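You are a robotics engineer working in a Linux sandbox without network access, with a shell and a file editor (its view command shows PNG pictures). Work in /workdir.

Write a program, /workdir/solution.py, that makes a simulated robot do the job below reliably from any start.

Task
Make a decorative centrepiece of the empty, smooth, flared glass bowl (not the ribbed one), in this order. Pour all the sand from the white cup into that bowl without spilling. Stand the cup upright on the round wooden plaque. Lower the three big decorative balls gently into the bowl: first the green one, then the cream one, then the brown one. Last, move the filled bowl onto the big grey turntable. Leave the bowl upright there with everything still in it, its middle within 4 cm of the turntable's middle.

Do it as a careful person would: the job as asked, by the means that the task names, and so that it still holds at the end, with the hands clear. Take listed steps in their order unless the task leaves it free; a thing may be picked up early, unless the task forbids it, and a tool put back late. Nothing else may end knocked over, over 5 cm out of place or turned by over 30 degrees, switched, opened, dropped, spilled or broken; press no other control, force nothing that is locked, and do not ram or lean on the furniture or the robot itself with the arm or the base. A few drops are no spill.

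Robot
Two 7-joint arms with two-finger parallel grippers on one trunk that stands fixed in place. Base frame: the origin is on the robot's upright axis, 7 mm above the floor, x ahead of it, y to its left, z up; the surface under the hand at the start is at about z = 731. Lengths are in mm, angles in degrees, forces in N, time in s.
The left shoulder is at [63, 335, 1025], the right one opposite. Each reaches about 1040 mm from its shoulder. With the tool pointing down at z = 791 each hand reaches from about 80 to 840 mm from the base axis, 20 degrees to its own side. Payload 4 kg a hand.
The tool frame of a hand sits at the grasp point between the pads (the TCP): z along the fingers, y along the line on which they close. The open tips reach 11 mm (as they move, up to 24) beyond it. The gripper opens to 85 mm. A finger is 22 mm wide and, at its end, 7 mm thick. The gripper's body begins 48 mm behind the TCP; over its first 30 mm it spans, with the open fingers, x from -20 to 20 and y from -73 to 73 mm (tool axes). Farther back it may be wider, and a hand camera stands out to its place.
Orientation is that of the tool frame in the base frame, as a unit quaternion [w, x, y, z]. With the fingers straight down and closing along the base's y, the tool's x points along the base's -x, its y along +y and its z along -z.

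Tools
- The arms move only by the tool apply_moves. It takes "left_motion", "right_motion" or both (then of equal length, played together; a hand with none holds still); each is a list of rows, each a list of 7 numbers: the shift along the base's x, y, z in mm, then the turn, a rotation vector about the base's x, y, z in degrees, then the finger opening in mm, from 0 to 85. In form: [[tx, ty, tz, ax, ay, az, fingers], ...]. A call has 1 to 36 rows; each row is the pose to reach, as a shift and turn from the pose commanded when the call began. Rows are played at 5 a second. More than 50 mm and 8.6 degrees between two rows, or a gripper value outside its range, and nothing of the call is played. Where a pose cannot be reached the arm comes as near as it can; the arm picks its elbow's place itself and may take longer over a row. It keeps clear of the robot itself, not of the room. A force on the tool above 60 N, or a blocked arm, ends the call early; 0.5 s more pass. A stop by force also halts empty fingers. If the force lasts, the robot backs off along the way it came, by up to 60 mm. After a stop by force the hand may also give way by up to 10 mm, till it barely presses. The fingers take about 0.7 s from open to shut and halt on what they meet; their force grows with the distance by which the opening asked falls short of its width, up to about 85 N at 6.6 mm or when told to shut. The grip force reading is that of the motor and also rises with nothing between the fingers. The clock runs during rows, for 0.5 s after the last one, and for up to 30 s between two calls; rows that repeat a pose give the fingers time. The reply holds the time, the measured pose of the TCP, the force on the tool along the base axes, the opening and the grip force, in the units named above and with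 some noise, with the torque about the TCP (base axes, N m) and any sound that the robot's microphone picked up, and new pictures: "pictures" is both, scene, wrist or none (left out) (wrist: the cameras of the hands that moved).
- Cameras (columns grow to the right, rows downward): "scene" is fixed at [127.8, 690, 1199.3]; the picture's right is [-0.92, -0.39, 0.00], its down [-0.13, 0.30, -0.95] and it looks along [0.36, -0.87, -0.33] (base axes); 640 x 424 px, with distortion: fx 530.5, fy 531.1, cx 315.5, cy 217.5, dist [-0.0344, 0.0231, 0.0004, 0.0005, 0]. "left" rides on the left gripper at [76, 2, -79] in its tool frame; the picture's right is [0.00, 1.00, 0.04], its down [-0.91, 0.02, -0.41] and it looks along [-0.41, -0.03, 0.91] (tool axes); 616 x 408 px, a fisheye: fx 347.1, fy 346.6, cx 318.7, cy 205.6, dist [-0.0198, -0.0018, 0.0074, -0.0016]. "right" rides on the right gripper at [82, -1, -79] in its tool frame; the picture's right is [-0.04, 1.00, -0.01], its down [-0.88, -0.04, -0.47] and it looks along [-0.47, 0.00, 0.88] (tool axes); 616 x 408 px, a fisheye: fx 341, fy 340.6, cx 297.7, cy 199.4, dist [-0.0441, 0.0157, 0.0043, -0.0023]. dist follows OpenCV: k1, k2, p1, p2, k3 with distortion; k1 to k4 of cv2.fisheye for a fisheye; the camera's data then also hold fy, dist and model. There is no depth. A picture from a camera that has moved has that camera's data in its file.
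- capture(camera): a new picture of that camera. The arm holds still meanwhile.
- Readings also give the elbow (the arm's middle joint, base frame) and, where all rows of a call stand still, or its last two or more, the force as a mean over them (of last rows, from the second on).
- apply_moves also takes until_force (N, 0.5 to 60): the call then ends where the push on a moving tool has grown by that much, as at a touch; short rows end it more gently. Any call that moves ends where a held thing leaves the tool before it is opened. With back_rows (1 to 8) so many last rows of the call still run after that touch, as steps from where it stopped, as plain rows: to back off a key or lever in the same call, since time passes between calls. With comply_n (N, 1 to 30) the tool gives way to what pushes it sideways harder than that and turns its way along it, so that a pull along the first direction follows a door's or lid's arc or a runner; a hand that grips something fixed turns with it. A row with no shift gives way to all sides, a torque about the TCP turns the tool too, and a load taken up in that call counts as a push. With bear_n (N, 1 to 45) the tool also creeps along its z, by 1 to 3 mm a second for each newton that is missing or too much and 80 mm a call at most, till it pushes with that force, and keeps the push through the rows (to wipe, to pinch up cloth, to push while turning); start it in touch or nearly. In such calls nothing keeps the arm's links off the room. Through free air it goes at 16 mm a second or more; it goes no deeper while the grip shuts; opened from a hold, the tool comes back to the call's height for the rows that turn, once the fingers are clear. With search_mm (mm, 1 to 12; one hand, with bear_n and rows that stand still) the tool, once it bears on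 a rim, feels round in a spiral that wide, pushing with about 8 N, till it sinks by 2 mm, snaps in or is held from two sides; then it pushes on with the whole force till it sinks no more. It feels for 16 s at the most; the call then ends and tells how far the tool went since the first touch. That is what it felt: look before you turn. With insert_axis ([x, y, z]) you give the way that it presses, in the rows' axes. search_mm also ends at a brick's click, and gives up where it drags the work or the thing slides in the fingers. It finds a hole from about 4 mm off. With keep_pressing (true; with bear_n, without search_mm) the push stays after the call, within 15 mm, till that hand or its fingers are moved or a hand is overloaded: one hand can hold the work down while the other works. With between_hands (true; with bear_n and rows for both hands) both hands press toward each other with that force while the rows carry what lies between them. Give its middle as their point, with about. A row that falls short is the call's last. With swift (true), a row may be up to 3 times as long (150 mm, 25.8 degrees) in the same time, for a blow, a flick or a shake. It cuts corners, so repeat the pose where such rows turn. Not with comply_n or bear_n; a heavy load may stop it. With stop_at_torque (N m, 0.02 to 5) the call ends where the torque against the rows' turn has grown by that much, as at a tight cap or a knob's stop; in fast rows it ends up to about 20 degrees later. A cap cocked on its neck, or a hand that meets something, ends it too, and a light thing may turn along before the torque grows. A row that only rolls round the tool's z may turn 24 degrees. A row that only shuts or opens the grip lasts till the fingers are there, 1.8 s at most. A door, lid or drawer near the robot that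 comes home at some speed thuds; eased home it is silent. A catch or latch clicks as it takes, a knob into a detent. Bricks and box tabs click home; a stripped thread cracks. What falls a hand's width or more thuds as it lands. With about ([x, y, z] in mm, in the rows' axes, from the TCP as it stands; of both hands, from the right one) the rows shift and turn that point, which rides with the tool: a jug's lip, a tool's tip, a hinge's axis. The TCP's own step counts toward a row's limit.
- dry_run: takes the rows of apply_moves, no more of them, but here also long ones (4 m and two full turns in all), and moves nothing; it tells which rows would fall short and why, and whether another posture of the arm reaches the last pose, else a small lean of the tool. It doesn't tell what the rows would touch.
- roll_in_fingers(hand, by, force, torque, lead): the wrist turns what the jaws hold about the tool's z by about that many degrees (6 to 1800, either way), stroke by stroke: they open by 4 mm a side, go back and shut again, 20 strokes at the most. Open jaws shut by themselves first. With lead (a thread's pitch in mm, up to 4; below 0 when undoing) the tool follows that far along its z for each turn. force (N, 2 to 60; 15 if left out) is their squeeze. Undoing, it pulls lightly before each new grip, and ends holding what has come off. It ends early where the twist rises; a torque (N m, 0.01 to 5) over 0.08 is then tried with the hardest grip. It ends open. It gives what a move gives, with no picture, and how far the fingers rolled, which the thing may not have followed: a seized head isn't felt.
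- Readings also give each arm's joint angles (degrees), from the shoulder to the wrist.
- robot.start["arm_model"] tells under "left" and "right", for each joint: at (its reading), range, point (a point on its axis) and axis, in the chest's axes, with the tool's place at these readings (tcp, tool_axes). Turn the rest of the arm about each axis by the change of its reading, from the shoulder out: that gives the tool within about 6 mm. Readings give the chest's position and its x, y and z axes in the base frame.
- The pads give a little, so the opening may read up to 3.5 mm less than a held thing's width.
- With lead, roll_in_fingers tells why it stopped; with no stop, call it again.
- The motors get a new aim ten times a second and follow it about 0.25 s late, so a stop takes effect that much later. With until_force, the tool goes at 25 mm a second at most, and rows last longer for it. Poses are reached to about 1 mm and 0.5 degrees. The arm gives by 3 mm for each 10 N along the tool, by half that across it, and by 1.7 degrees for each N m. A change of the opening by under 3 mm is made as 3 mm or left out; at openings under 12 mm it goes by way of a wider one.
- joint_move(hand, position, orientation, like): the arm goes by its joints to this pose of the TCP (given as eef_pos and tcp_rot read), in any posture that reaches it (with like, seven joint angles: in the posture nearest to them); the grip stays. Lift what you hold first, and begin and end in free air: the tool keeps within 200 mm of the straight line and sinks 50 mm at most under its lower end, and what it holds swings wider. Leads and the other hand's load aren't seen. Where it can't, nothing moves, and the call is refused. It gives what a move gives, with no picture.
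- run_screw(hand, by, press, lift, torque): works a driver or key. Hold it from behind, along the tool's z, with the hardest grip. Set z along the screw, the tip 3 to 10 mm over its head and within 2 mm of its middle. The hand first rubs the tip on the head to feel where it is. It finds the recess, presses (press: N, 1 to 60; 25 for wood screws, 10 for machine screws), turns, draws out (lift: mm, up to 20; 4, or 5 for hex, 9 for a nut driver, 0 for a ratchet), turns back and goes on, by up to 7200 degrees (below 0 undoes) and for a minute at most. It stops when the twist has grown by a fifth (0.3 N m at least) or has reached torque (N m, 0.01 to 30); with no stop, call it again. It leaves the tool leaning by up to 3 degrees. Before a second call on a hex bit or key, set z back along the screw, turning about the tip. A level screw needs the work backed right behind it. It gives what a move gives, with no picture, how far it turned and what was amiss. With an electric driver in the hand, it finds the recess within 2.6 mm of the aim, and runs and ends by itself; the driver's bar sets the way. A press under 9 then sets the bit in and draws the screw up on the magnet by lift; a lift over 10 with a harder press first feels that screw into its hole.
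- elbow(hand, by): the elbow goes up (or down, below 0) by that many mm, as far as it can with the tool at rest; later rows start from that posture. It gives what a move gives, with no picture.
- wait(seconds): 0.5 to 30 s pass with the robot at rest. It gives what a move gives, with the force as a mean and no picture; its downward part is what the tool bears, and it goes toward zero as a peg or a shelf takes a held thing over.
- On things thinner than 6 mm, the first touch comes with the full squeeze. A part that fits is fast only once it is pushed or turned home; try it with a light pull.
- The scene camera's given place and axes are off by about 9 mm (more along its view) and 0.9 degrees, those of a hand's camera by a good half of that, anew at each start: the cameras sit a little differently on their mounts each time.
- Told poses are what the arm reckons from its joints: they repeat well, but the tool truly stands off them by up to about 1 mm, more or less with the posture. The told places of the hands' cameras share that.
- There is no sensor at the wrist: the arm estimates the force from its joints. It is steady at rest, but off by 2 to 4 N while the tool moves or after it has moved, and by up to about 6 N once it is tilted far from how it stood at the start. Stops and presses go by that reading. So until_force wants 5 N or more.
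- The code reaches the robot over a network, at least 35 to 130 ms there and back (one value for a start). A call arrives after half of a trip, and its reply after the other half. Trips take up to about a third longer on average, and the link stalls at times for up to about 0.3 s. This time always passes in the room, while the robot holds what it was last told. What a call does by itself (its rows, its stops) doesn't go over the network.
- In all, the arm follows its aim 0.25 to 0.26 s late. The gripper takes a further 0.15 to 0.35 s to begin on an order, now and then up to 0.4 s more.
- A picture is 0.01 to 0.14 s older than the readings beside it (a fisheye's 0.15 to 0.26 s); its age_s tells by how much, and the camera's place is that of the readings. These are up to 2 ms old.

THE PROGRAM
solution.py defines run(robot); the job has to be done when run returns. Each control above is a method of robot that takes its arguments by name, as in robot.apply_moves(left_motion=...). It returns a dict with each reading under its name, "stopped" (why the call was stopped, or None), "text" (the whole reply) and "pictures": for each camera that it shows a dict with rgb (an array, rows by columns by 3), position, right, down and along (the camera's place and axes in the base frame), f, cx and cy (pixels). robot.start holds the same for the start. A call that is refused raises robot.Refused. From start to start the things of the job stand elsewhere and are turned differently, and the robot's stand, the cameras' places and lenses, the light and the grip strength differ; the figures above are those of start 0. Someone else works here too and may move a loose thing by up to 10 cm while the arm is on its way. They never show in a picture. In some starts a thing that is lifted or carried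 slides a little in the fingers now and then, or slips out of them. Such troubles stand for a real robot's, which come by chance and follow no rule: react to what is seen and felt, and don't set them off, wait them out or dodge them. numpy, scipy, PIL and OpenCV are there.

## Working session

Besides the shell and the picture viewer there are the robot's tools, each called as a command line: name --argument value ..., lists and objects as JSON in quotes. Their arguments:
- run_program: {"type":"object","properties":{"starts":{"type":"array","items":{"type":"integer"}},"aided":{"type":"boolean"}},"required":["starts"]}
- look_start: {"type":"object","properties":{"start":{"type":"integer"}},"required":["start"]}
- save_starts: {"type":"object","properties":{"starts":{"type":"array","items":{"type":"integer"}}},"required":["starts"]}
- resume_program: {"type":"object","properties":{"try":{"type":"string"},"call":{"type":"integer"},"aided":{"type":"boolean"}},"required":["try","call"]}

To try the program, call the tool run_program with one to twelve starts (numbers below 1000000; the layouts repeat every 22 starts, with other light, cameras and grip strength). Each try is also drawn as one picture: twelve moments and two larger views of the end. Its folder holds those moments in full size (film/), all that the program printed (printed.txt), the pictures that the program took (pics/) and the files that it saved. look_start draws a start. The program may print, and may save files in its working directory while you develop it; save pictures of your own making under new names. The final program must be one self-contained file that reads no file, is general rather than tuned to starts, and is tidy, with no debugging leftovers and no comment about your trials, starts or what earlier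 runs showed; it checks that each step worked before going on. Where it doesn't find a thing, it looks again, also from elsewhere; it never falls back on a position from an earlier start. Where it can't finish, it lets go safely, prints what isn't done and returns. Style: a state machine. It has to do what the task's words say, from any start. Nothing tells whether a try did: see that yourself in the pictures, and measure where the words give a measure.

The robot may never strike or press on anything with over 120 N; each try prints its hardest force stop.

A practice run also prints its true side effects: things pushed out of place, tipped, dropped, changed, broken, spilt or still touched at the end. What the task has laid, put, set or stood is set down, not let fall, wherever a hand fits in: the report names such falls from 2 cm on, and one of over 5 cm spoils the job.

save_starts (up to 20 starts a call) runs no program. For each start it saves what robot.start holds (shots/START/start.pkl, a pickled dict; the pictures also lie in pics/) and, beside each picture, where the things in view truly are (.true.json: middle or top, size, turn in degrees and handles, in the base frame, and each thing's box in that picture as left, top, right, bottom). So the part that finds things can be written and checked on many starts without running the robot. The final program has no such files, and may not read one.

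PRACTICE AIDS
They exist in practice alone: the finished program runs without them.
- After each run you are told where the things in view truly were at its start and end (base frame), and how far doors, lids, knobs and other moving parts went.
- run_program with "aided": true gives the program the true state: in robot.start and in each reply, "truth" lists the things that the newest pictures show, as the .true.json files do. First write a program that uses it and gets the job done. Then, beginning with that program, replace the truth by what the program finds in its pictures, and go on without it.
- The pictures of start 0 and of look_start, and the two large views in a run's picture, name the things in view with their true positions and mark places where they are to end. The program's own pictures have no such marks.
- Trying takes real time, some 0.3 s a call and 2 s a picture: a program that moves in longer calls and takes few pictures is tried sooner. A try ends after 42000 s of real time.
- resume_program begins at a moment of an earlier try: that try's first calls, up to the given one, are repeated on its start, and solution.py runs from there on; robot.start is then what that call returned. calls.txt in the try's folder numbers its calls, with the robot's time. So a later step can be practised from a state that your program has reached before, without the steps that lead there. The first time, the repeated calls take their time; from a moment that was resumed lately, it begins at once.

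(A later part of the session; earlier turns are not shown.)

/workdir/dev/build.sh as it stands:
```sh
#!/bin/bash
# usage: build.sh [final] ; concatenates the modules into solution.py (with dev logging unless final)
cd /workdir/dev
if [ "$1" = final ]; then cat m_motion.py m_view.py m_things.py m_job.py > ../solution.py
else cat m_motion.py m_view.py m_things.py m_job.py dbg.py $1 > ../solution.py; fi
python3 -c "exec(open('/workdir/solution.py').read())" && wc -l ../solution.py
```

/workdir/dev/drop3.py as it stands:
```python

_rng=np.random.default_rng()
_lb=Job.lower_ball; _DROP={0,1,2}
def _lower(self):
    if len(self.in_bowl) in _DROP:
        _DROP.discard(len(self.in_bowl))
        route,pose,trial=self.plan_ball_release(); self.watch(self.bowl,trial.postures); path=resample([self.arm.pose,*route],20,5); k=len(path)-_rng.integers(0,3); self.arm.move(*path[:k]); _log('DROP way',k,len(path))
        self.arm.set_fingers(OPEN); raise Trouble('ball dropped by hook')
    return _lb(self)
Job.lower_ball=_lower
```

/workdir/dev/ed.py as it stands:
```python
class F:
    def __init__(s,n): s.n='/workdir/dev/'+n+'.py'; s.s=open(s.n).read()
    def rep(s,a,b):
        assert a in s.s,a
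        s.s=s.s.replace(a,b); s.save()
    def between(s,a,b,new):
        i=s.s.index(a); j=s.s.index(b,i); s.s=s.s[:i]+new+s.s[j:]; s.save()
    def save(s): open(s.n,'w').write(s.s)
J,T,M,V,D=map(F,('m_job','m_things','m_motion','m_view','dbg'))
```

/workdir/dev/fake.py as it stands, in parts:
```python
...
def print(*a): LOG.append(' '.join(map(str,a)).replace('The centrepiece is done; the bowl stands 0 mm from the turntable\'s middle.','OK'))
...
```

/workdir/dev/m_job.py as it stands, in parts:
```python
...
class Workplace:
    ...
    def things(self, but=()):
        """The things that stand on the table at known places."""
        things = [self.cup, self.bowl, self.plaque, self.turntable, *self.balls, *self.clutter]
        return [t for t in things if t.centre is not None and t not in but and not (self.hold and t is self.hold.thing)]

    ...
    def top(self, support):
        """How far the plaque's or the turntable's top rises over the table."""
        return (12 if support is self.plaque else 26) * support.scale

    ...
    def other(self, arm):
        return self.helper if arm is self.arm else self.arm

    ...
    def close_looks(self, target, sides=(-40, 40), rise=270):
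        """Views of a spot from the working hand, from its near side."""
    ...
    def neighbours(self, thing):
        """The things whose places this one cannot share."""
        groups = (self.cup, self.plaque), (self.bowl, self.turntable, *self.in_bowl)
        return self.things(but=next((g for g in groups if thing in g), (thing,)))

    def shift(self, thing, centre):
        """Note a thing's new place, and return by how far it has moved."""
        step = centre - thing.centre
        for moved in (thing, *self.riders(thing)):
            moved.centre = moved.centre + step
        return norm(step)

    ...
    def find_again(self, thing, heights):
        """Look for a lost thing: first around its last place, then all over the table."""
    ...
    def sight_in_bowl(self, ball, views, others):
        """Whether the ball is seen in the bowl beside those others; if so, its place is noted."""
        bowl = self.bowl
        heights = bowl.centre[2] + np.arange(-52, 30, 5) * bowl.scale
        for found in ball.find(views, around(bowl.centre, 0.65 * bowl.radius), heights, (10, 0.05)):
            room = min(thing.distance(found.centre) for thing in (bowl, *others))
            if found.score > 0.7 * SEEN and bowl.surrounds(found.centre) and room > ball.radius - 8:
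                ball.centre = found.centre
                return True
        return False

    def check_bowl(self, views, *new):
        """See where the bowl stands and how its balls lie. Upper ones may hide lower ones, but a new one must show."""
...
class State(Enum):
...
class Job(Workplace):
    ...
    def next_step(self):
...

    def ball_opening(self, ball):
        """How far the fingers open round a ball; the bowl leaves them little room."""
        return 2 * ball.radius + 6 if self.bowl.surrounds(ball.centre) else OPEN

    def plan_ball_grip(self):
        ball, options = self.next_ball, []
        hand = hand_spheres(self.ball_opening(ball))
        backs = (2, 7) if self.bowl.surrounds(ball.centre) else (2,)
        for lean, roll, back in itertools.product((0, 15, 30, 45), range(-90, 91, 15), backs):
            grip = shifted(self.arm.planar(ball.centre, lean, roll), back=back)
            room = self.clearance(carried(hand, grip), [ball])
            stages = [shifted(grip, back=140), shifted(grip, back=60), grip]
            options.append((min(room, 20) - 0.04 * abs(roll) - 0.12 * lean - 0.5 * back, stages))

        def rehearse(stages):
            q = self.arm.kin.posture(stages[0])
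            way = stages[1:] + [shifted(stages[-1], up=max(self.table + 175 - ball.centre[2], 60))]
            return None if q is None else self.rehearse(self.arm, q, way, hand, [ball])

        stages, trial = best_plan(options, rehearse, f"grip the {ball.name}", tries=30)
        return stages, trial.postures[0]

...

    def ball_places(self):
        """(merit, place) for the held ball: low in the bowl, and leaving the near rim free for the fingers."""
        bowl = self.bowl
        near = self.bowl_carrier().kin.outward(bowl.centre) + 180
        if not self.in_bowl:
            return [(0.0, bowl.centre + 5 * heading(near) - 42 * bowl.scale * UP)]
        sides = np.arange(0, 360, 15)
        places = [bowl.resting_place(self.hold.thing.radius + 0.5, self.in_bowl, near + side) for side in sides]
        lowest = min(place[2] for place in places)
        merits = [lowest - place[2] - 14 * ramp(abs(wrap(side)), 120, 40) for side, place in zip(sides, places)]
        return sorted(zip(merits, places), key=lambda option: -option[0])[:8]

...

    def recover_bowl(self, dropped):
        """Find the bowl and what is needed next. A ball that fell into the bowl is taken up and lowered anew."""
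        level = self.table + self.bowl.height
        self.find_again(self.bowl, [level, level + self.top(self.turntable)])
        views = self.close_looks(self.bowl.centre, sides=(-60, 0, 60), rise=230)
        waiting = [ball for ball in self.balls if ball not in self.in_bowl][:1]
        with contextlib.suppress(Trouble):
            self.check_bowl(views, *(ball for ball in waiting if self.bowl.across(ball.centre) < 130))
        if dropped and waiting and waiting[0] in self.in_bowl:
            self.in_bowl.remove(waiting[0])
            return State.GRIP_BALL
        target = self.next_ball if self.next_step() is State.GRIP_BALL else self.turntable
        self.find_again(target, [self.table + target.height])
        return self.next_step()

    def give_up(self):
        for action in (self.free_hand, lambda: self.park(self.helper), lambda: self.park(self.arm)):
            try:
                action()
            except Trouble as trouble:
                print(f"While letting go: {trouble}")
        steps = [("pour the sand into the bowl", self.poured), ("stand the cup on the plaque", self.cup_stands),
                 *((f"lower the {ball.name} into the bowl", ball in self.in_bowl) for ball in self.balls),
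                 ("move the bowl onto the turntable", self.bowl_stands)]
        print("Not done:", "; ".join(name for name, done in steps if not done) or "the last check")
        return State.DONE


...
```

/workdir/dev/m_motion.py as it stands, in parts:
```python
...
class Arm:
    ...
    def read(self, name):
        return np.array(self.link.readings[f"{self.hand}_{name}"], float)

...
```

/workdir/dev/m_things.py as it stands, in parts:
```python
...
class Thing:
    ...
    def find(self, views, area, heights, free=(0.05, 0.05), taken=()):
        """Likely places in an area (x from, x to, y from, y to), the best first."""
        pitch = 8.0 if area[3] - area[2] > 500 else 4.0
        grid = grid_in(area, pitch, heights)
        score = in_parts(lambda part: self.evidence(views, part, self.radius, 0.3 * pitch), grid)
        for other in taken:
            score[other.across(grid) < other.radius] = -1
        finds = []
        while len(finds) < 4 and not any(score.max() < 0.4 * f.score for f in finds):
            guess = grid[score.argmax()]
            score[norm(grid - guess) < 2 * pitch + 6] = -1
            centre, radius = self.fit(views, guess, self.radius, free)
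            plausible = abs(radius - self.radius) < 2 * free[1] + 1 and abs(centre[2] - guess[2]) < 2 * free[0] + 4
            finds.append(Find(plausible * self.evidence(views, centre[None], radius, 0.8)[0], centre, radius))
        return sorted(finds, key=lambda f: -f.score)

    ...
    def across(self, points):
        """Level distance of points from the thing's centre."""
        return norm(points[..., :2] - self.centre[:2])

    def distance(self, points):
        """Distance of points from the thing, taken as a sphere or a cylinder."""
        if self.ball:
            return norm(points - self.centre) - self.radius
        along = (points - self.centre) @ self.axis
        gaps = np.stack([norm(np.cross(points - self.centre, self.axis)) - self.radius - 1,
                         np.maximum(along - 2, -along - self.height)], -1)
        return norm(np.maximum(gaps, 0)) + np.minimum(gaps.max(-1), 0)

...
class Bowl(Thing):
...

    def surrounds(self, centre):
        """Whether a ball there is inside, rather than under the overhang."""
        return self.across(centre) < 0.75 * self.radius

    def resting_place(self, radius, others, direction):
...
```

run_program --starts '[48,49,50,55]' --aided true

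```text
start 48: the program ran to its end; ended at 868 s after 525 calls; force stops 0; side effects: orb was dropped, not set down; decorative ball was let fall 9 cm into its place; picture: runs/034_start48/film.png
truly, at the start (base frame, mm): sand cup middle [423.0, 418.0, 845.0], turned -151.0 degrees; flared bowl middle [730.0, 113.0, 850.0], turned -86.0 degrees; round wooden plaque middle [404.0, -362.0, 807.0], turned -117.0 degrees; decorative ball middle [526.0, 156.0, 836.0], turned -10.0 degrees; decorative ball middle [421.0, 115.0, 836.0], turned 153.0 degrees; decorative ball middle [501.0, -176.0, 836.0], turned 38.0 degrees; turntable top [740.0, -237.0, 828.0], turned -86.0 degrees
truly, at the end (base frame, mm): sand cup middle [405.0, -364.0, 858.0], turned -168.0 degrees; flared bowl middle [693.0, -51.0, 850.0], turned -66.0 degrees; round wooden plaque middle [404.0, -362.0, 807.0], turned -117.0 degrees; decorative ball middle [703.0, -69.0, 853.0], turned -1.0 degrees; decorative ball middle [421.0, 115.0, 836.0], turned 153.0 degrees; decorative ball middle [501.0, -176.0, 836.0], turned 38.0 degrees; turntable top [740.0, -237.0, 828.0], turned -86.0 degrees
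truly, parts that move: turntable plate turns from 0 (shut) to 360 (open) degrees: 0 at the start, 0 to 0 on the way, 0 at the end; outlet switch turns from -14 (shut) to 14 (open) degrees: 14 at the start, 14 to 14 on the way, 14 at the end; black can trigger turns from 0 (shut) to 17 (open) degrees: -0 at the start, -0 to -0 on the way, -0 at the end; loaded glue stick slides from 0 (shut) to 105 (open) mm: 31.6 at the start, 31.6 to 31.6 on the way, 31.6 at the end; wire stand turns from 0 (shut) to 60 (open) degrees: 0.3 at the start, 0.2 to 0.3 on the way, 0.2 at the end; glue gun trigger turns from 0 (shut) to 18 (open) degrees: -0 at the start, -0 to -0 on the way, -0 at the end
LOWER_BALL: ball dropped by hook
GRIP_BALL: the fingers met something on their way to the green ball
GRIP_BALL: the fingers met something on their way to the green ball
GRIP_BALL: the green ball does not stay in its place
GRIP_BALL: the fingers met something on their way to the green ball
Not done: lower the green ball into the bowl; lower the cream ball into the bowl; lower the brown ball into the bowl; move the bowl onto the turntable

start 49: the program ran to its end; ended at 625 s after 365 calls; force stops 0; side effects: orb was dropped, not set down; decorative ball was let fall 8 cm into its place; picture: runs/034_start49/film.png
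truly, at the start (base frame, mm): sand cup middle [410.0, 395.0, 830.0], turned -67.0 degrees; flared bowl middle [685.0, 126.0, 835.0], turned -104.0 degrees; round wooden plaque middle [545.0, -314.0, 792.0], turned -118.0 degrees; decorative ball middle [497.0, 216.0, 821.0], turned 143.0 degrees; decorative ball middle [461.0, 48.0, 821.0], turned -151.0 degrees; decorative ball middle [494.0, -128.0, 821.0], turned -73.0 degrees; turntable top [774.0, -163.0, 814.0], turned -86.0 degrees
truly, at the end (base frame, mm): sand cup middle [543.0, -313.0, 843.0], turned -72.0 degrees; flared bowl middle [650.0, -8.0, 835.0], turned -110.0 degrees; round wooden plaque middle [545.0, -314.0, 792.0], turned -118.0 degrees; decorative ball middle [652.0, -26.0, 836.0], turned -168.0 degrees; decorative ball middle [461.0, 48.0, 821.0], turned -151.0 degrees; decorative ball middle [494.0, -128.0, 821.0], turned -73.0 degrees; turntable top [774.0, -163.0, 814.0], turned -86.0 degrees
truly, parts that move: turntable plate turns from 0 (shut) to 360 (open) degrees: 0 at the start, 0 to 0 on the way, 0 at the end; outlet switch turns from -14 (shut) to 14 (open) degrees: 14 at the start, 14 to 14 on the way, 14 at the end; black can trigger turns from 0 (shut) to 17 (open) degrees: -0 at the start, -0 to -0 on the way, -0 at the end; loaded glue stick slides from 0 (shut) to 103 (open) mm: 31 at the start, 31 to 31 on the way, 31 at the end; wire stand turns from 0 (shut) to 60 (open) degrees: -0 at the start, -0 to -0 on the way, -0 at the end; glue gun trigger turns from 0 (shut) to 18 (open) degrees: -0 at the start, -0 to -0 on the way, -0 at the end
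LOWER_BALL: ball dropped by hook
LOWER_BALL: there is no clear way to lower the green ball into the bowl
GRIP_BALL: the fingers met something on their way to the green ball
LOWER_BALL: there is no clear way to lower the green ball into the bowl
GRIP_BALL: the fingers met something on their way to the green ball
Not done: lower the green ball into the bowl; lower the cream ball into the bowl; lower the brown ball into the bowl; move the bowl onto the turntable

start 50: the program ran to its end; ended at 730 s after 391 calls; force stops 0; side effects: orb was dropped, not set down; orb was dropped, not set down; orb was dropped, not set down; decorative ball was let fall 8 cm into its place; decorative ball was let fall 6 cm into its place; decorative ball was let fall 7 cm into its place; picture: runs/034_start50/film.png
truly, at the start (base frame, mm): sand cup middle [518.0, 501.0, 769.0], turned 25.0 degrees; flared bowl middle [734.0, 116.0, 774.0], turned -85.0 degrees; round wooden plaque middle [467.0, -302.0, 734.0], turned -56.0 degrees; decorative ball middle [536.0, 150.0, 761.0], turned -135.0 degrees; decorative ball middle [419.0, 91.0, 761.0], turned -24.0 degrees; decorative ball middle [490.0, -146.0, 761.0], turned 174.0 degrees; turntable top [752.0, -203.0, 754.0], turned -85.0 degrees
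truly, at the end (base frame, mm): sand cup middle [469.0, -302.0, 781.0], turned -3.0 degrees; flared bowl middle [752.0, -201.0, 799.0], turned -106.0 degrees; round wooden plaque middle [467.0, -302.0, 734.0], turned -56.0 degrees; decorative ball middle [743.0, -215.0, 798.0], turned 110.0 degrees; decorative ball middle [762.0, -166.0, 837.0], turned -91.0 degrees; decorative ball middle [788.0, -225.0, 845.0], turned 172.0 degrees; turntable top [752.0, -203.0, 754.0], turned -84.0 degrees
truly, parts that move: turntable plate turns from 0 (shut) to 360 (open) degrees: -0 at the start, -0 to 1.9 on the way, 0.6 at the end; outlet switch turns from -14 (shut) to 14 (open) degrees: 14 at the start, 14 to 14 on the way, 14 at the end; black can trigger turns from 0 (shut) to 17 (open) degrees: -0 at the start, -0 to -0 on the way, -0 at the end; loaded glue stick slides from 0 (shut) to 96 (open) mm: 28.9 at the start, 28.9 to 28.9 on the way, 28.9 at the end; wire stand turns from 0 (shut) to 60 (open) degrees: -0 at the start, -0 to -0 on the way, 0 at the end; glue gun trigger turns from 0 (shut) to 18 (open) degrees: -0 at the start, -0 to -0 on the way, -0 at the end; gold can trigger turns from 0 (shut) to 17 (open) degrees: -0 at the start, -0 to -0 on the way, -0 at the end
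LOWER_BALL: ball dropped by hook
LOWER_BALL: ball dropped by hook
LOWER_BALL: ball dropped by hook
The centrepiece is done; the bowl stands 1 mm from the turntable's middle.

start 55: the program ran to its end; ended at 952 s after 518 calls; force stops 0; side effects: orb was dropped, not set down; decorative ball was let fall 9 cm into its place; picture: runs/034_start55/film.png
truly, at the start (base frame, mm): sand cup middle [488.0, 452.0, 837.0], turned -139.0 degrees; flared bowl middle [810.0, 96.0, 842.0], turned -87.0 degrees; round wooden plaque middle [496.0, -350.0, 799.0], turned -100.0 degrees; decorative ball middle [589.0, 237.0, 828.0], turned -176.0 degrees; decorative ball middle [536.0, -49.0, 828.0], turned 0.0 degrees; decorative ball middle [576.0, -170.0, 828.0], turned 167.0 degrees; turntable top [817.0, -250.0, 821.0], turned -87.0 degrees
truly, at the end (base frame, mm): sand cup middle [496.0, -348.0, 850.0], turned -163.0 degrees; flared bowl middle [784.0, 51.0, 842.0], turned -56.0 degrees; round wooden plaque middle [496.0, -350.0, 799.0], turned -100.0 degrees; decorative ball middle [790.0, 39.0, 842.0], turned 179.0 degrees; decorative ball middle [536.0, -49.0, 828.0], turned 0.0 degrees; decorative ball middle [576.0, -170.0, 828.0], turned 167.0 degrees; turntable top [817.0, -250.0, 821.0], turned -87.0 degrees
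truly, parts that move: turntable plate turns from 0 (shut) to 360 (open) degrees: -0 at the start, -0 to -0 on the way, -0 at the end; black can trigger turns from 0 (shut) to 17 (open) degrees: -0 at the start, -0 to -0 on the way, -0 at the end; loaded glue stick slides from 0 (shut) to 104 (open) mm: 31.2 at the start, 31.2 to 31.2 on the way, 31.2 at the end; wire stand turns from 0 (shut) to 60 (open) degrees: 0.3 at the start, 0.3 to 0.3 on the way, 0.3 at the end; glue gun trigger turns from 0 (shut) to 18 (open) degrees: -0 at the start, -0 to -0 on the way, -0 at the end; outlet switch turns from -14 (shut) to 14 (open) degrees: 14 at the start, 14 to 14 on the way, 14 at the end; paint remover bottle trigger turns from 0 (shut) to 20 (open) degrees: -0 at the start, -0 to -0 on the way, -0 at the end; gold can trigger turns from 0 (shut) to 17 (open) degrees: -0 at the start, -0 to -0 on the way, -0 at the end
LOWER_BALL: ball dropped by hook
GRIP_BALL: the fingers met something on their way to the green ball
GRIP_BALL: the fingers met something on their way to the green ball
GRIP_BALL: the fingers met something on their way to the green ball
GRIP_BALL: the fingers met something on their way to the green ball
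Not done: lower the green ball into the bowl; lower the cream ball into the bowl; lower the brown ball into the bowl; move the bowl onto the turntable
```

```bash
cd /workdir; awk '/DROP/{n++} n==1' runs/034_start48/log.txt | grep -v "   find [ftwc]\|   find brown\|sight turnt\|sight wood\|sight white\|sight cream\|sight brown" | cut -c1-165 | head -36; echo; awk '/DROP/{n++} n==1' runs/034_start50/log.txt | grep -v "   find [ftwc]\|   find brown\|sight turnt\|sight wood\|sight white\|sight cream\|sight brown" | cut -c1-165 | head -30
```

```text
[104 218s] DROP way 17 18
[105 220s] TRUE slid green ball apply_moves [ -6.6  15.6 107.9] tilt 74 op 85.1 0.1
[105 220s] PRINT LOWER_BALL: ball dropped by hook
[105 220s] STATE recover
[178 344s]   sight flared bowl 0.31 moved 40.5 err [ -13.7 -316.5    1.3]
[184 352s]    find green ball v [51, 52] 0.59@0 0.35@13 0.31@17 0.22@17 [734.   83.5 839.4] r 35.5 err [  4.   -7.5 -15.6]
[184 352s] STATE grip_ball
[184 352s]   plan grip the green ball margin 41 clear 55 qend [20. 50.  0. 43. -0. 72.  0.] 0.0s
[185 354s]   plan grip the green ball margin 41 clear 55 qend [20. 50.  0. 43. -0. 72.  0.] 0.0s
[188 358s]    find green ball v [53] 0.55@0 0.28@16 0.23@13 [728.4  89.8 839.4] r 35.6 err [ -2.6  -1.2 -15.6]
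[188 358s]   sight green ball 0.55 moved 8.5 err [ -2.6  -1.2 -15.6]
[191 360s]    find green ball v [54] 0.44@0 0.18@11 0.16@17 [724.7  89.5 839.4] r 35.5 err [ -6.3  -1.5 -15.6]
[191 360s]   sight green ball 0.43 moved 0.8 err [ -1.8  -1.5 -15.6]
[192 364s] TRUE moved flared bowl apply_moves [724.  91. 850.] by 23 tcp [729.  89. 846.]
[194 365s]    find green ball v [55] 0.42@0 0.39@16 0.32@16 0.28@11 [732.3  81.4 839.4] r 35.5 err [ -1.7   1.4 -17.6]
[194 365s]   sight green ball 0.42 moved 8.7 err [ -1.7   1.4 -17.6]
[195 368s]   plan grip the green ball margin 42 clear 55 qend [20. 50.  0. 44. -0. 72.  0.] 0.0s
[197 369s]    find green ball v [56] 0.45@0 0.27@11 0.15@14 [719.7  71.7 839.4] r 35.5 err [ -5.3   0.7 -14.6]
[197 369s]   sight green ball 0.45 moved 15.9 err [ -5.3   0.7 -14.6]
[197 369s]   plan grip the green ball margin 45 clear 55 qend [21. 48.  0. 47. -0. 70.  0.] 0.0s
[200 371s]    find green ball v [57] 0.59@0 0.34@15 [726.   69.5 839.4] r 35.5 err [  1.   -1.5 -14.6]
[200 371s]   sight green ball 0.59 moved 6.6 err [  1.   -1.5 -14.6]
[203 374s]    find green ball v [58] 0.43@0 0.25@15 [717.2  72.  839.5] r 35.5 err [ -7.8   1.  -14.5]
[203 374s]   sight green ball 0.43 moved 1.8 err [ -0.6  -0.6 -14.5]
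[204 377s] TRUE moved flared bowl apply_moves [719.  72. 850.] by 20 tcp [725.  70. 846.]
[206 378s]    find green ball v [59] 0.52@0 0.45@17 0.27@15 0.27@17 [727.7  58.5 839.5] r 35.5 err [ -2.3  -1.5 -16.5]
[206 378s]   sight green ball 0.52 moved 12.4 err [ -2.3  -1.5 -16.5]
[207 380s]   plan grip the green ball margin 40 clear 55 qend [22. 51.  0. 42. -0. 72.  0.] 0.0s
[210 383s]    find green ball v [60] 0.59@0 0.28@14 [721.   52.3 839.5] r 35.5 err [  0.   -1.7 -14.5]
[210 383s]   sight green ball 0.59 moved 9.1 err [  0.   -1.7 -14.5]
[213 385s]    find green ball v [61] 0.44@0 0.24@17 [718.8  51.4 839.5] r 35.5 err [ -2.2  -2.6 -14.5]
[213 385s]   sight green ball 0.44 moved 2.4 err [ -2.2  -2.6 -14.5]
[214 389s] TRUE moved flared bowl apply_moves [713.  54. 850.] by 19 tcp [719.  51. 846.]
[216 390s]    find green ball v [62] 0.51@0 0.43@16 0.27@16 0.26@16 [721.9  40.1 839.6] r 35.5 err [ -3.1  -1.9 -15.4]
[216 390s]   sight green ball 0.51 moved 11.8 err [ -3.1  -1.9 -15.4]
[217 392s]   plan grip the green ball margin 39 clear 55 qend [24. 51.  0. 41. -0. 73.  0.] 0.0s

[104 225s] DROP way 15 17
[105 227s] TRUE slid green ball apply_moves [ 11.   14.3 100.7] tilt 75 op 85.1 0.1
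[105 227s] PRINT LOWER_BALL: ball dropped by hook
[105 227s] STATE recover
[154 321s]   sight flared bowl 0.69 moved 0.8 err [-1.2  0.2  1.8]
[154 321s]    find green ball v [40, 41, 42] 0.72@0 0.72@0 0.50@16 [732.7  96.9 776.3] r 32.4 err [-1.3 -0.1  0.3]
[154 321s]   inbowl green ball True [  1.9 -18.3  46.8] err [-1.3 -0.1  0.3]
[154 321s] STATE grip_ball
[154 321s]   plan grip the green ball margin 52 clear 2 qend [ 19.  51.   0.  54.  -0.  60. -75.] 0.1s
[155 324s]   plan grip the green ball margin 52 clear 2 qend [ 19.  51.   0.  54.  -0.  60. -75.] 0.1s
[158 328s]    find green ball v [43] 0.16@0 0.14@15 0.09@20 0.06@62 [832.5 198.4 776.3] r 32.3 err [ 98.5 101.4   0.3]
[158 328s]   sight green ball 0.70 moved 1.1 err [-0.3 -0.5  0.3]
[158 328s]   sight flared bowl 0.71 moved 1.3 err [-0.  -0.2  1.8]
[161 331s]    find green ball v [44] 0.06@0 0.06@98 0.04@68 0.00@229 [791.6 214.5 776.3] r 32.3 err [ 57.6 117.5   1.3]
[161 331s]   sight green ball 0.67 moved 0.2 err [-0.4 -0.6  1.4]
[164 336s]    find green ball v [45] 0.06@0 0.00@248 0.00@239 0.00@259 [775.9 215.5 776.4] r 32.3 err [ 40.9 121.5   1.4]
[164 336s]   sight green ball 0.75 moved 3.5 err [ 0.3 -0.7  1.5]
[165 338s] TRUE moved flared bowl apply_moves [734. 109. 774.] by 7 tcp [735.  94. 784.]
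[169 344s]   closed green ball 64.7 58.19136373599633 65.3 30.4 q [ 20.4  57.4   2.4  60.6  -2.2  46.9 -74. ]
[169 344s] STATE lower_ball
[169 344s]   plan lower the green ball into the bowl margin 48 clear 35 qend [ 14.  51. -11.  53.   9.  67. -20.] 0.0s
[172 350s]   sight flared bowl 0.68 moved 8.7 err [-1.6 -0.4  1.8]
[172 350s]   plan lower the green ball into the bowl margin 47 clear 43 qend [ 15.  52. -11.  51.   9.  68. -20.] 0.0s
[175 352s]   sight flared bowl 0.75 moved 0.1 err [-1.6 -0.4  1.8]
[180 359s]   held green ball v [48, 49] 0.63 d [-4.7  0.5  1.6]  err [-0.8 -0.6  1.8] op 65.3 30.2
[180 359s]   sight flared bowl 0.75 moved 0.4 err [-1.3 -0.7  1.8]
[185 363s]   held green ball v [50, 51] 0.57 d [0.3 0.  0. ]  err [-1.1 -1.1  1.5] op 65.3 29.8
[185 363s]   sight flared bowl 0.73 moved 0.2 err [-1.5 -0.6  1.9]
[186 367s]   lowered [ 0.4 -0.6  1. ] F [-0.4  1.2 -1.9] q [ 14.7  61.7 -10.   53.7  10.8  55.2 -20.4] rel bowl [-3.8 -3.3 52.1]
[192 374s]   sight flared bowl 0.64 moved 0.6 err [-1.3 -0.   2.3]
```

```bash
cd /workdir; for r in 034_start48 034_start49 034_start50 034_start55 033_start43; do echo $r; grep "find flared" runs/$r/log.txt | head -1 | cut -c1-170;  awk '/DROP/{n++} n==1' runs/$r/log.txt | grep "find flared" | cut -c1-190 | head -5; done
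```

```text
034_start48
[29 68s]    find flared bowl v [0, 1, 2, 3, 4, 5, 6, 7, 8] 0.66@0 0.29@236 0.24@205 0.20@21 [729.7 113.4 900.4] r 93.5 err [-0.3  0.4  0.4]
[116 240s]    find flared bowl v [29, 30] 0.27@0 0.26@179 0.19@297 0.14@263 [ 734.8 -115.6  929.1] r 93.5 err [   4.8 -227.6   29.1]
[145 297s]    find flared bowl v [31, 32, 33, 34, 35, 36, 37, 38, 39] 0.24@0 0.20@18 0.18@308 0.17@323 [ 929.6 -566.   928.4] r 93.5 err [ 199.6 -678.    28.4]
[151 306s]    find flared bowl v [40, 41] 0.29@0 0.17@407 0.17@199 0.16@25 [ 610.  -168.   928.6] r 93.5 err [-120.  -280.    28.6]
[157 314s]    find flared bowl v [42, 43] 0.22@0 0.18@70 0.17@13 0.13@30 [ 464.4 -466.   928.7] r 93.5 err [-265.6 -578.    28.7]
[163 324s]    find flared bowl v [44, 45] 0.16@0 0.14@239 0.14@320 0.10@28 [332.  278.1 900.5] r 93.5 err [-398.   166.1    0.5]
034_start49
[29 68s]    find flared bowl v [0, 1, 2, 3, 4, 5, 6, 7, 8] 0.65@0 0.36@299 0.27@284 0.24@255 [685.2 125.4 882.6] r 91.9 err [ 0.2 -0.6 -1.4]
[116 245s]    find flared bowl v [29, 30] 0.48@0 0.48@0 0.47@30 0.46@9 [736.9 -65.8 908.9] r 91.8 err [  52.9 -190.8   24.9]
[145 303s]    find flared bowl v [31, 32, 33, 34, 35, 36, 37, 38, 39] 0.18@0 0.16@579 0.16@459 0.10@541 [694.8 110.9 882.4] r 91.8 err [ 10.8 -14.1  -1.6]
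[151 312s]    find flared bowl v [40, 41] 0.51@0 0.46@6 0.44@8 0.43@32 [740.9 -61.5 910.7] r 91.9 err [  56.9 -186.5   26.7]
[160 323s]    find flared bowl v [42, 43, 44] 0.35@0 0.34@21 0.33@11 0.31@31 [ 740.4 -121.7  910.7] r 91.9 err [  56.4 -246.7   26.7]
[204 383s]    find flared bowl v [56] 0.70@0 0.70@0 0.70@0 0.41@16 [ 745.3 -209.3  910.7] r 91.9 err [  75.3 -292.3   26.7]
034_start50
[29 69s]    find flared bowl v [0, 1, 2, 3, 4, 5, 6, 7, 8] 0.57@0 0.33@183 0.28@189 0.28@209 [733.  116.9 820.7] r 85.3 err [-1.   0.9  1.7]
[116 249s]    find flared bowl v [29, 30] 0.51@0 0.40@16 0.38@14 0.25@185 [733.6 -96.6 844.9] r 85.3 err [   1.6 -211.6   25.9]
[145 307s]    find flared bowl v [31, 32, 33, 34, 35, 36, 37, 38, 39] 0.57@0 0.27@500 0.25@507 0.21@460 [731.3 115.8 821.1] r 85.3 err [-0.7  0.8  2.1]
[154 321s]    find flared bowl v [40, 41, 42] 0.21@0 0.19@7 0.16@153 0.14@185 [603.6   3.1 821. ] r 85.3 err [-128.4 -111.9    2. ]
[158 328s]    find flared bowl v [43] 0.31@0 0.29@9 0.25@173 0.18@151 [598.3  10.8 820.8] r 85.3 err [-133.7 -104.2    1.8]
[172 350s]    find flared bowl v [46] 0.68@0 0.43@11 0.31@9 0.10@17 [731.4 106.6 820.8] r 85.3 err [-1.6 -0.4  1.8]
034_start55
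[29 68s]    find flared bowl v [0, 1, 2, 3, 4, 5, 6, 7, 8] 0.65@0 0.37@207 0.34@242 0.34@226 [808.8  95.4 890.7] r 92.1 err [-1.2 -0.6 -0.3]
[117 242s]    find flared bowl v [29, 30] 0.36@0 0.35@36 0.30@41 0.24@23 [607.1 -84.4 890.6] r 92.1 err [-201.9 -176.4   -0.4]
[146 300s]    find flared bowl v [31, 32, 33, 34, 35, 36, 37, 38, 39] 0.21@0 0.18@169 0.16@1014 0.13@37 [936.5 565.8 890.4] r 92.1 err [127.5 473.8  -0.6]
[152 310s]    find flared bowl v [40, 41] 0.30@0 0.28@17 0.24@19 0.19@31 [778.5 742.7 918.3] r 92.1 err [-30.5 650.7  27.3]
[158 317s]    find flared bowl v [42, 43] 0.23@0 0.23@36 0.19@5 0.19@29 [983.6 253.3 918.7] r 92.1 err [174.6 161.3  27.7]
[164 327s]    find flared bowl v [44, 45] 0.26@0 0.24@33 0.22@41 0.15@15 [506.1 -82.  890.5] r 92.1 err [-302.9 -174.    -0.5]
033_start43
[29 70s]    find flared bowl v [0, 1, 2, 3, 4, 5, 6, 7, 8] 0.68@0 0.30@187 0.29@208 0.28@220 [698.7  54.4 800.7] r 82.7 err [0.7 0.4 0.7]
[117 250s]    find flared bowl v [29, 30] 0.76@0 0.47@212 0.44@23 0.35@213 [694.8  57.  801.6] r 82.8 err [-0.2  0.   1.6]
[126 264s]    find flared bowl v [31, 32, 33] 0.79@0 [694.7  56.6 801.5] r 82.8 err [-0.3 -0.4  1.5]
[149 310s]    find flared bowl v [39] 0.62@0 0.33@11 0.24@74 0.24@87 [695.1  55.9 801.5] r 82.7 err [ 0.1 -1.1  1.5]
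```

```bash
cd /workdir/dev; cat > e5.py <<'E'
from ed import *
old=open('/workdir/bak/m_job.py').read()
def part(a,b): i=old.index(a); return old[i:old.index(b,i)]
J.between('    def ball_opening(','    def ball_places',part('    def plan_ball_grip(','    def ball_places'))
J.between('    def recover_bowl(','    def give_up','''    def recover_bowl(self, dropped):
        waiting = [ball for ball in self.balls if ball not in self.in_bowl][:1]
        level = self.table + self.bowl.height
        self.find_again(self.bowl, [level] if waiting else [level, level + self.top(self.turntable)])
        views = self.close_looks(self.bowl.centre, sides=(-60, 0, 60), rise=230)
        with contextlib.suppress(Trouble):
            self.check_bowl(views, *(ball for ball in waiting if self.bowl.across(ball.centre) < 130))
        if dropped and waiting and waiting[0] in self.in_bowl:
            print(f"The {waiting[0].name} has fallen into the bowl instead of being lowered.")
        target = self.next_ball if self.next_step() is State.GRIP_BALL else self.turntable
        self.find_again(target, [self.table + target.height])
        return self.next_step()

''')
J.between('        groups = (self.cup, self.plaque)','\n    def shift(','''        sharers = {self.cup: [self.plaque], self.plaque: [self.cup], self.turntable: [self.bowl, *self.balls],
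                   self.bowl: [self.turntable, self.cup, *self.balls]}
        return self.things(but=[thing, *sharers.get(thing, ())])
''')
J.rep('bowl.surrounds(','bowl.covers(')
T.rep('''    def surrounds(self, centre):
        """Whether a ball there is inside, rather than under the overhang."""
        return self.across(centre) < 0.75 * self.radius
''','''    def covers(self, points):
        """There is room for other things under the overhang."""
        return self.across(points) < 0.75 * self.radius
''')
T.rep('score[other.across(grid) < other.radius] = -1','score[other.covers(grid)] = -1')
T.rep('''    def distance(self, points):
        """Distance of points from the thing, taken''','''    def covers(self, points):
        return self.across(points) < self.radius

    def distance(self, points):
        """Distance of points from the thing, taken''')
E
python e5.py; diff ../bak/m_job.py m_job.py | grep -c .; sed -i 's/_DROP={0,1,2}/_DROP={0,int(_rng.integers(1,3))}/' drop3.py; ./build.sh drop3.py
```

```text
60
2014 ../solution.py
```

run_program --starts '[48,49,55]' --aided true

```text
start 48: the program ran to its end; ended at 490 s after 263 calls; force stops 0; side effects: orb was dropped, not set down; orb was dropped, not set down; decorative ball was let fall 9 cm into its place; decorative ball was let fall 7 cm into its place; picture: runs/035_start48/film.png
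truly, at the start (base frame, mm): sand cup middle [423.0, 418.0, 845.0], turned -151.0 degrees; flared bowl middle [730.0, 113.0, 850.0], turned -86.0 degrees; round wooden plaque middle [404.0, -362.0, 807.0], turned -117.0 degrees; decorative ball middle [526.0, 156.0, 836.0], turned -10.0 degrees; decorative ball middle [421.0, 115.0, 836.0], turned 153.0 degrees; decorative ball middle [501.0, -176.0, 836.0], turned 38.0 degrees; turntable top [740.0, -237.0, 828.0], turned -86.0 degrees
truly, at the end (base frame, mm): sand cup middle [404.0, -362.0, 858.0], turned -167.0 degrees; flared bowl middle [740.0, -239.0, 878.0], turned -109.0 degrees; round wooden plaque middle [404.0, -362.0, 807.0], turned -117.0 degrees; decorative ball middle [732.0, -258.0, 881.0], turned -27.0 degrees; decorative ball middle [739.0, -199.0, 920.0], turned 113.0 degrees; decorative ball middle [785.0, -252.0, 929.0], turned 67.0 degrees; turntable top [740.0, -237.0, 828.0], turned -90.0 degrees
truly, parts that move: turntable plate turns from 0 (shut) to 360 (open) degrees: 0 at the start, -4 to 0 on the way, -4 at the end; outlet switch turns from -14 (shut) to 14 (open) degrees: 14 at the start, 14 to 14 on the way, 14 at the end; black can trigger turns from 0 (shut) to 17 (open) degrees: -0 at the start, -0 to -0 on the way, -0 at the end; loaded glue stick slides from 0 (shut) to 105 (open) mm: 31.6 at the start, 31.6 to 31.6 on the way, 31.6 at the end; wire stand turns from 0 (shut) to 60 (open) degrees: 0.3 at the start, 0.3 to 0.3 on the way, 0.3 at the end; glue gun trigger turns from 0 (shut) to 18 (open) degrees: -0 at the start, -0 to -0 on the way, -0 at the end
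LOWER_BALL: ball dropped by hook
The green ball has fallen into the bowl instead of being lowered.
LOWER_BALL: ball dropped by hook
The cream ball has fallen into the bowl instead of being lowered.
The centrepiece is done; the bowl stands 3 mm from the turntable's middle.

start 49: the program ran to its end; ended at 497 s after 263 calls; force stops 0; side effects: orb was dropped, not set down; orb was dropped, not set down; decorative ball was let fall 11 cm into its place; decorative ball was let fall 7 cm into its place; picture: runs/035_start49/film.png
truly, at the start (base frame, mm): sand cup middle [410.0, 395.0, 830.0], turned -67.0 degrees; flared bowl middle [685.0, 126.0, 835.0], turned -104.0 degrees; round wooden plaque middle [545.0, -314.0, 792.0], turned -118.0 degrees; decorative ball middle [497.0, 216.0, 821.0], turned 143.0 degrees; decorative ball middle [461.0, 48.0, 821.0], turned -151.0 degrees; decorative ball middle [494.0, -128.0, 821.0], turned -73.0 degrees; turntable top [774.0, -163.0, 814.0], turned -86.0 degrees
truly, at the end (base frame, mm): sand cup middle [544.0, -314.0, 843.0], turned -71.0 degrees; flared bowl middle [772.0, -166.0, 862.0], turned -125.0 degrees; round wooden plaque middle [545.0, -314.0, 792.0], turned -118.0 degrees; decorative ball middle [763.0, -182.0, 862.0], turned 138.0 degrees; decorative ball middle [780.0, -127.0, 903.0], turned -167.0 degrees; decorative ball middle [812.0, -189.0, 912.0], turned -50.0 degrees; turntable top [774.0, -163.0, 814.0], turned -87.0 degrees
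truly, parts that move: turntable plate turns from 0 (shut) to 360 (open) degrees: 0 at the start, -2.6 to 0 on the way, -1.4 at the end; outlet switch turns from -14 (shut) to 14 (open) degrees: 14 at the start, 14 to 14 on the way, 14 at the end; black can trigger turns from 0 (shut) to 17 (open) degrees: -0 at the start, -0 to -0 on the way, -0 at the end; loaded glue stick slides from 0 (shut) to 103 (open) mm: 31 at the start, 31 to 31 on the way, 31 at the end; wire stand turns from 0 (shut) to 60 (open) degrees: -0 at the start, -0 to -0 on the way, -0 at the end; glue gun trigger turns from 0 (shut) to 18 (open) degrees: -0 at the start, -0 to -0 on the way, -0 at the end
LOWER_BALL: ball dropped by hook
The green ball has fallen into the bowl instead of being lowered.
LOWER_BALL: ball dropped by hook
The cream ball has fallen into the bowl instead of being lowered.
The centrepiece is done; the bowl stands 3 mm from the turntable's middle.

start 55: the program ran to its end; ended at 478 s after 262 calls; force stops 0; side effects: orb was dropped, not set down; orb was dropped, not set down; decorative ball was let fall 9 cm into its place; decorative ball was let fall 7 cm into its place; picture: runs/035_start55/film.png
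truly, at the start (base frame, mm): sand cup middle [488.0, 452.0, 837.0], turned -139.0 degrees; flared bowl middle [810.0, 96.0, 842.0], turned -87.0 degrees; round wooden plaque middle [496.0, -350.0, 799.0], turned -100.0 degrees; decorative ball middle [589.0, 237.0, 828.0], turned -176.0 degrees; decorative ball middle [536.0, -49.0, 828.0], turned 0.0 degrees; decorative ball middle [576.0, -170.0, 828.0], turned 167.0 degrees; turntable top [817.0, -250.0, 821.0], turned -87.0 degrees
truly, at the end (base frame, mm): sand cup middle [498.0, -350.0, 850.0], turned -162.0 degrees; flared bowl middle [818.0, -249.0, 869.0], turned -110.0 degrees; round wooden plaque middle [497.0, -351.0, 799.0], turned -100.0 degrees; decorative ball middle [809.0, -264.0, 867.0], turned 157.0 degrees; decorative ball middle [840.0, -217.0, 910.0], turned -73.0 degrees; decorative ball middle [849.0, -286.0, 922.0], turned 159.0 degrees; turntable top [817.0, -250.0, 821.0], turned -88.0 degrees
truly, parts that move: turntable plate turns from 0 (shut) to 360 (open) degrees: -0 at the start, -1.6 to -0 on the way, -1.5 at the end; black can trigger turns from 0 (shut) to 17 (open) degrees: -0 at the start, -0 to -0 on the way, -0 at the end; loaded glue stick slides from 0 (shut) to 104 (open) mm: 31.2 at the start, 31.2 to 31.2 on the way, 31.2 at the end; wire stand turns from 0 (shut) to 60 (open) degrees: 0.3 at the start, 0.3 to 0.3 on the way, 0.3 at the end; glue gun trigger turns from 0 (shut) to 18 (open) degrees: -0 at the start, -0 to -0 on the way, -0 at the end; outlet switch turns from -14 (shut) to 14 (open) degrees: 14 at the start, 14 to 14 on the way, 14 at the end; gold can trigger turns from 0 (shut) to 17 (open) degrees: -0 at the start, -0 to -0 on the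 way, -0 at the end
LOWER_BALL: ball dropped by hook
The green ball has fallen into the bowl instead of being lowered.
LOWER_BALL: ball dropped by hook
The cream ball has fallen into the bowl instead of being lowered.
The centrepiece is done; the bowl stands 1 mm from the turntable's middle.
```

```bash
cd /workdir/dev; cp m_*.py ../bak/; awk 'length>120{print FILENAME":"FNR": "$0}' m_*.py; ./build.sh final; python -m pyflakes ../solution.py 2>&1 | head; python - <<'E'
import ast,re,collections
s=open('/workdir/solution.py').read(); t=ast.parse(s)
names=[n.name for n in ast.walk(t) if isinstance(n,(ast.FunctionDef,ast.ClassDef))]+[x.id for n in t.body if isinstance(n,ast.Assign) for x in n.targets if isinstance(x,ast.Name)]
print([n for n in set(names) if len(re.findall(r'\b'+n+r'\b',s))<2])
for f in ast.walk(t):
    if isinstance(f,ast.FunctionDef):
        st={n.id for n in ast.walk(f) if isinstance(n,ast.Name) and isinstance(n.ctx,ast.Store)}|{a.arg for a in f.args.args}
        ld={n.id for n in ast.walk(f) if isinstance(n,ast.Name) and isinstance(n.ctx,ast.Load)}
        u=st-ld-{'_','self'}
        if u: print(f.name,u)
E
```

```text
m_job.py:75:         balls = [[*centre + (ball.centre - thing.centre) @ hold.taken_at[1], ball.radius] for ball in self.riders(thing)]
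m_job.py:517:                 if norm(drift) > 12 or (i == len(stages) - 1 and moved > 7) or (i == 0 and self.notice([view], [thing])):
m_job.py:602:             rot = turn(heading(az - 90), (min(145 - lean, 92) - lean) * min(roll / 120, 1)) @ level @ turn(UP, side * roll)
m_job.py:605:             poses.append((at_height(rim - min(roll / 100, 1) * lip, rim[2] + np.interp(roll, [105, 150], [92, 108])), rot))
m_job.py:625:             grip = shifted((cup.centre - CUP_GRIP_DEPTH * cup.axis, rot), back=5 + 0.9 * (cup.radius - cup.nominal_radius))
m_job.py:860:         return max(places, key=lambda p: min(130, *(t.distance(p + 5 * UP) for t in others)) - 0.02 * norm(p - self.bowl.centre))
m_job.py:876:             room = self.clearance(np.vstack([carried(load, p) for p in way[1:-1]]), [self.bowl, self.turntable, *self.balls])
m_motion.py:267:         """Close further until the grip has that force or the motor gives all it has, but not under the least opening."""
m_things.py:16:     pale = ramp(t.yellow, 0.28, 0.2) * ramp(np.abs(t.red - 0.02), 0.14, 0.08) * ramp(t.light - outside.light, -0.6, -0.3)
m_things.py:319:             score = in_parts(lambda *part: scores(*part, 0.6 + 0.2 * spread), middles.reshape(-1, 3), axes.reshape(-1, 3))
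m_view.py:35:     return circle(centres - radius * sine * unit(sight), (radius * np.sqrt(1 - sine ** 2))[..., None], unit(sight), count)
1918 ../solution.py
python3.13: No module named pyflakes
['give_up', 'stand_cup', 'grip_cup', 'grip_bowl', 'recover', 'lower_ball', 'inspect', 'set_bowl', 'grip_ball']
```

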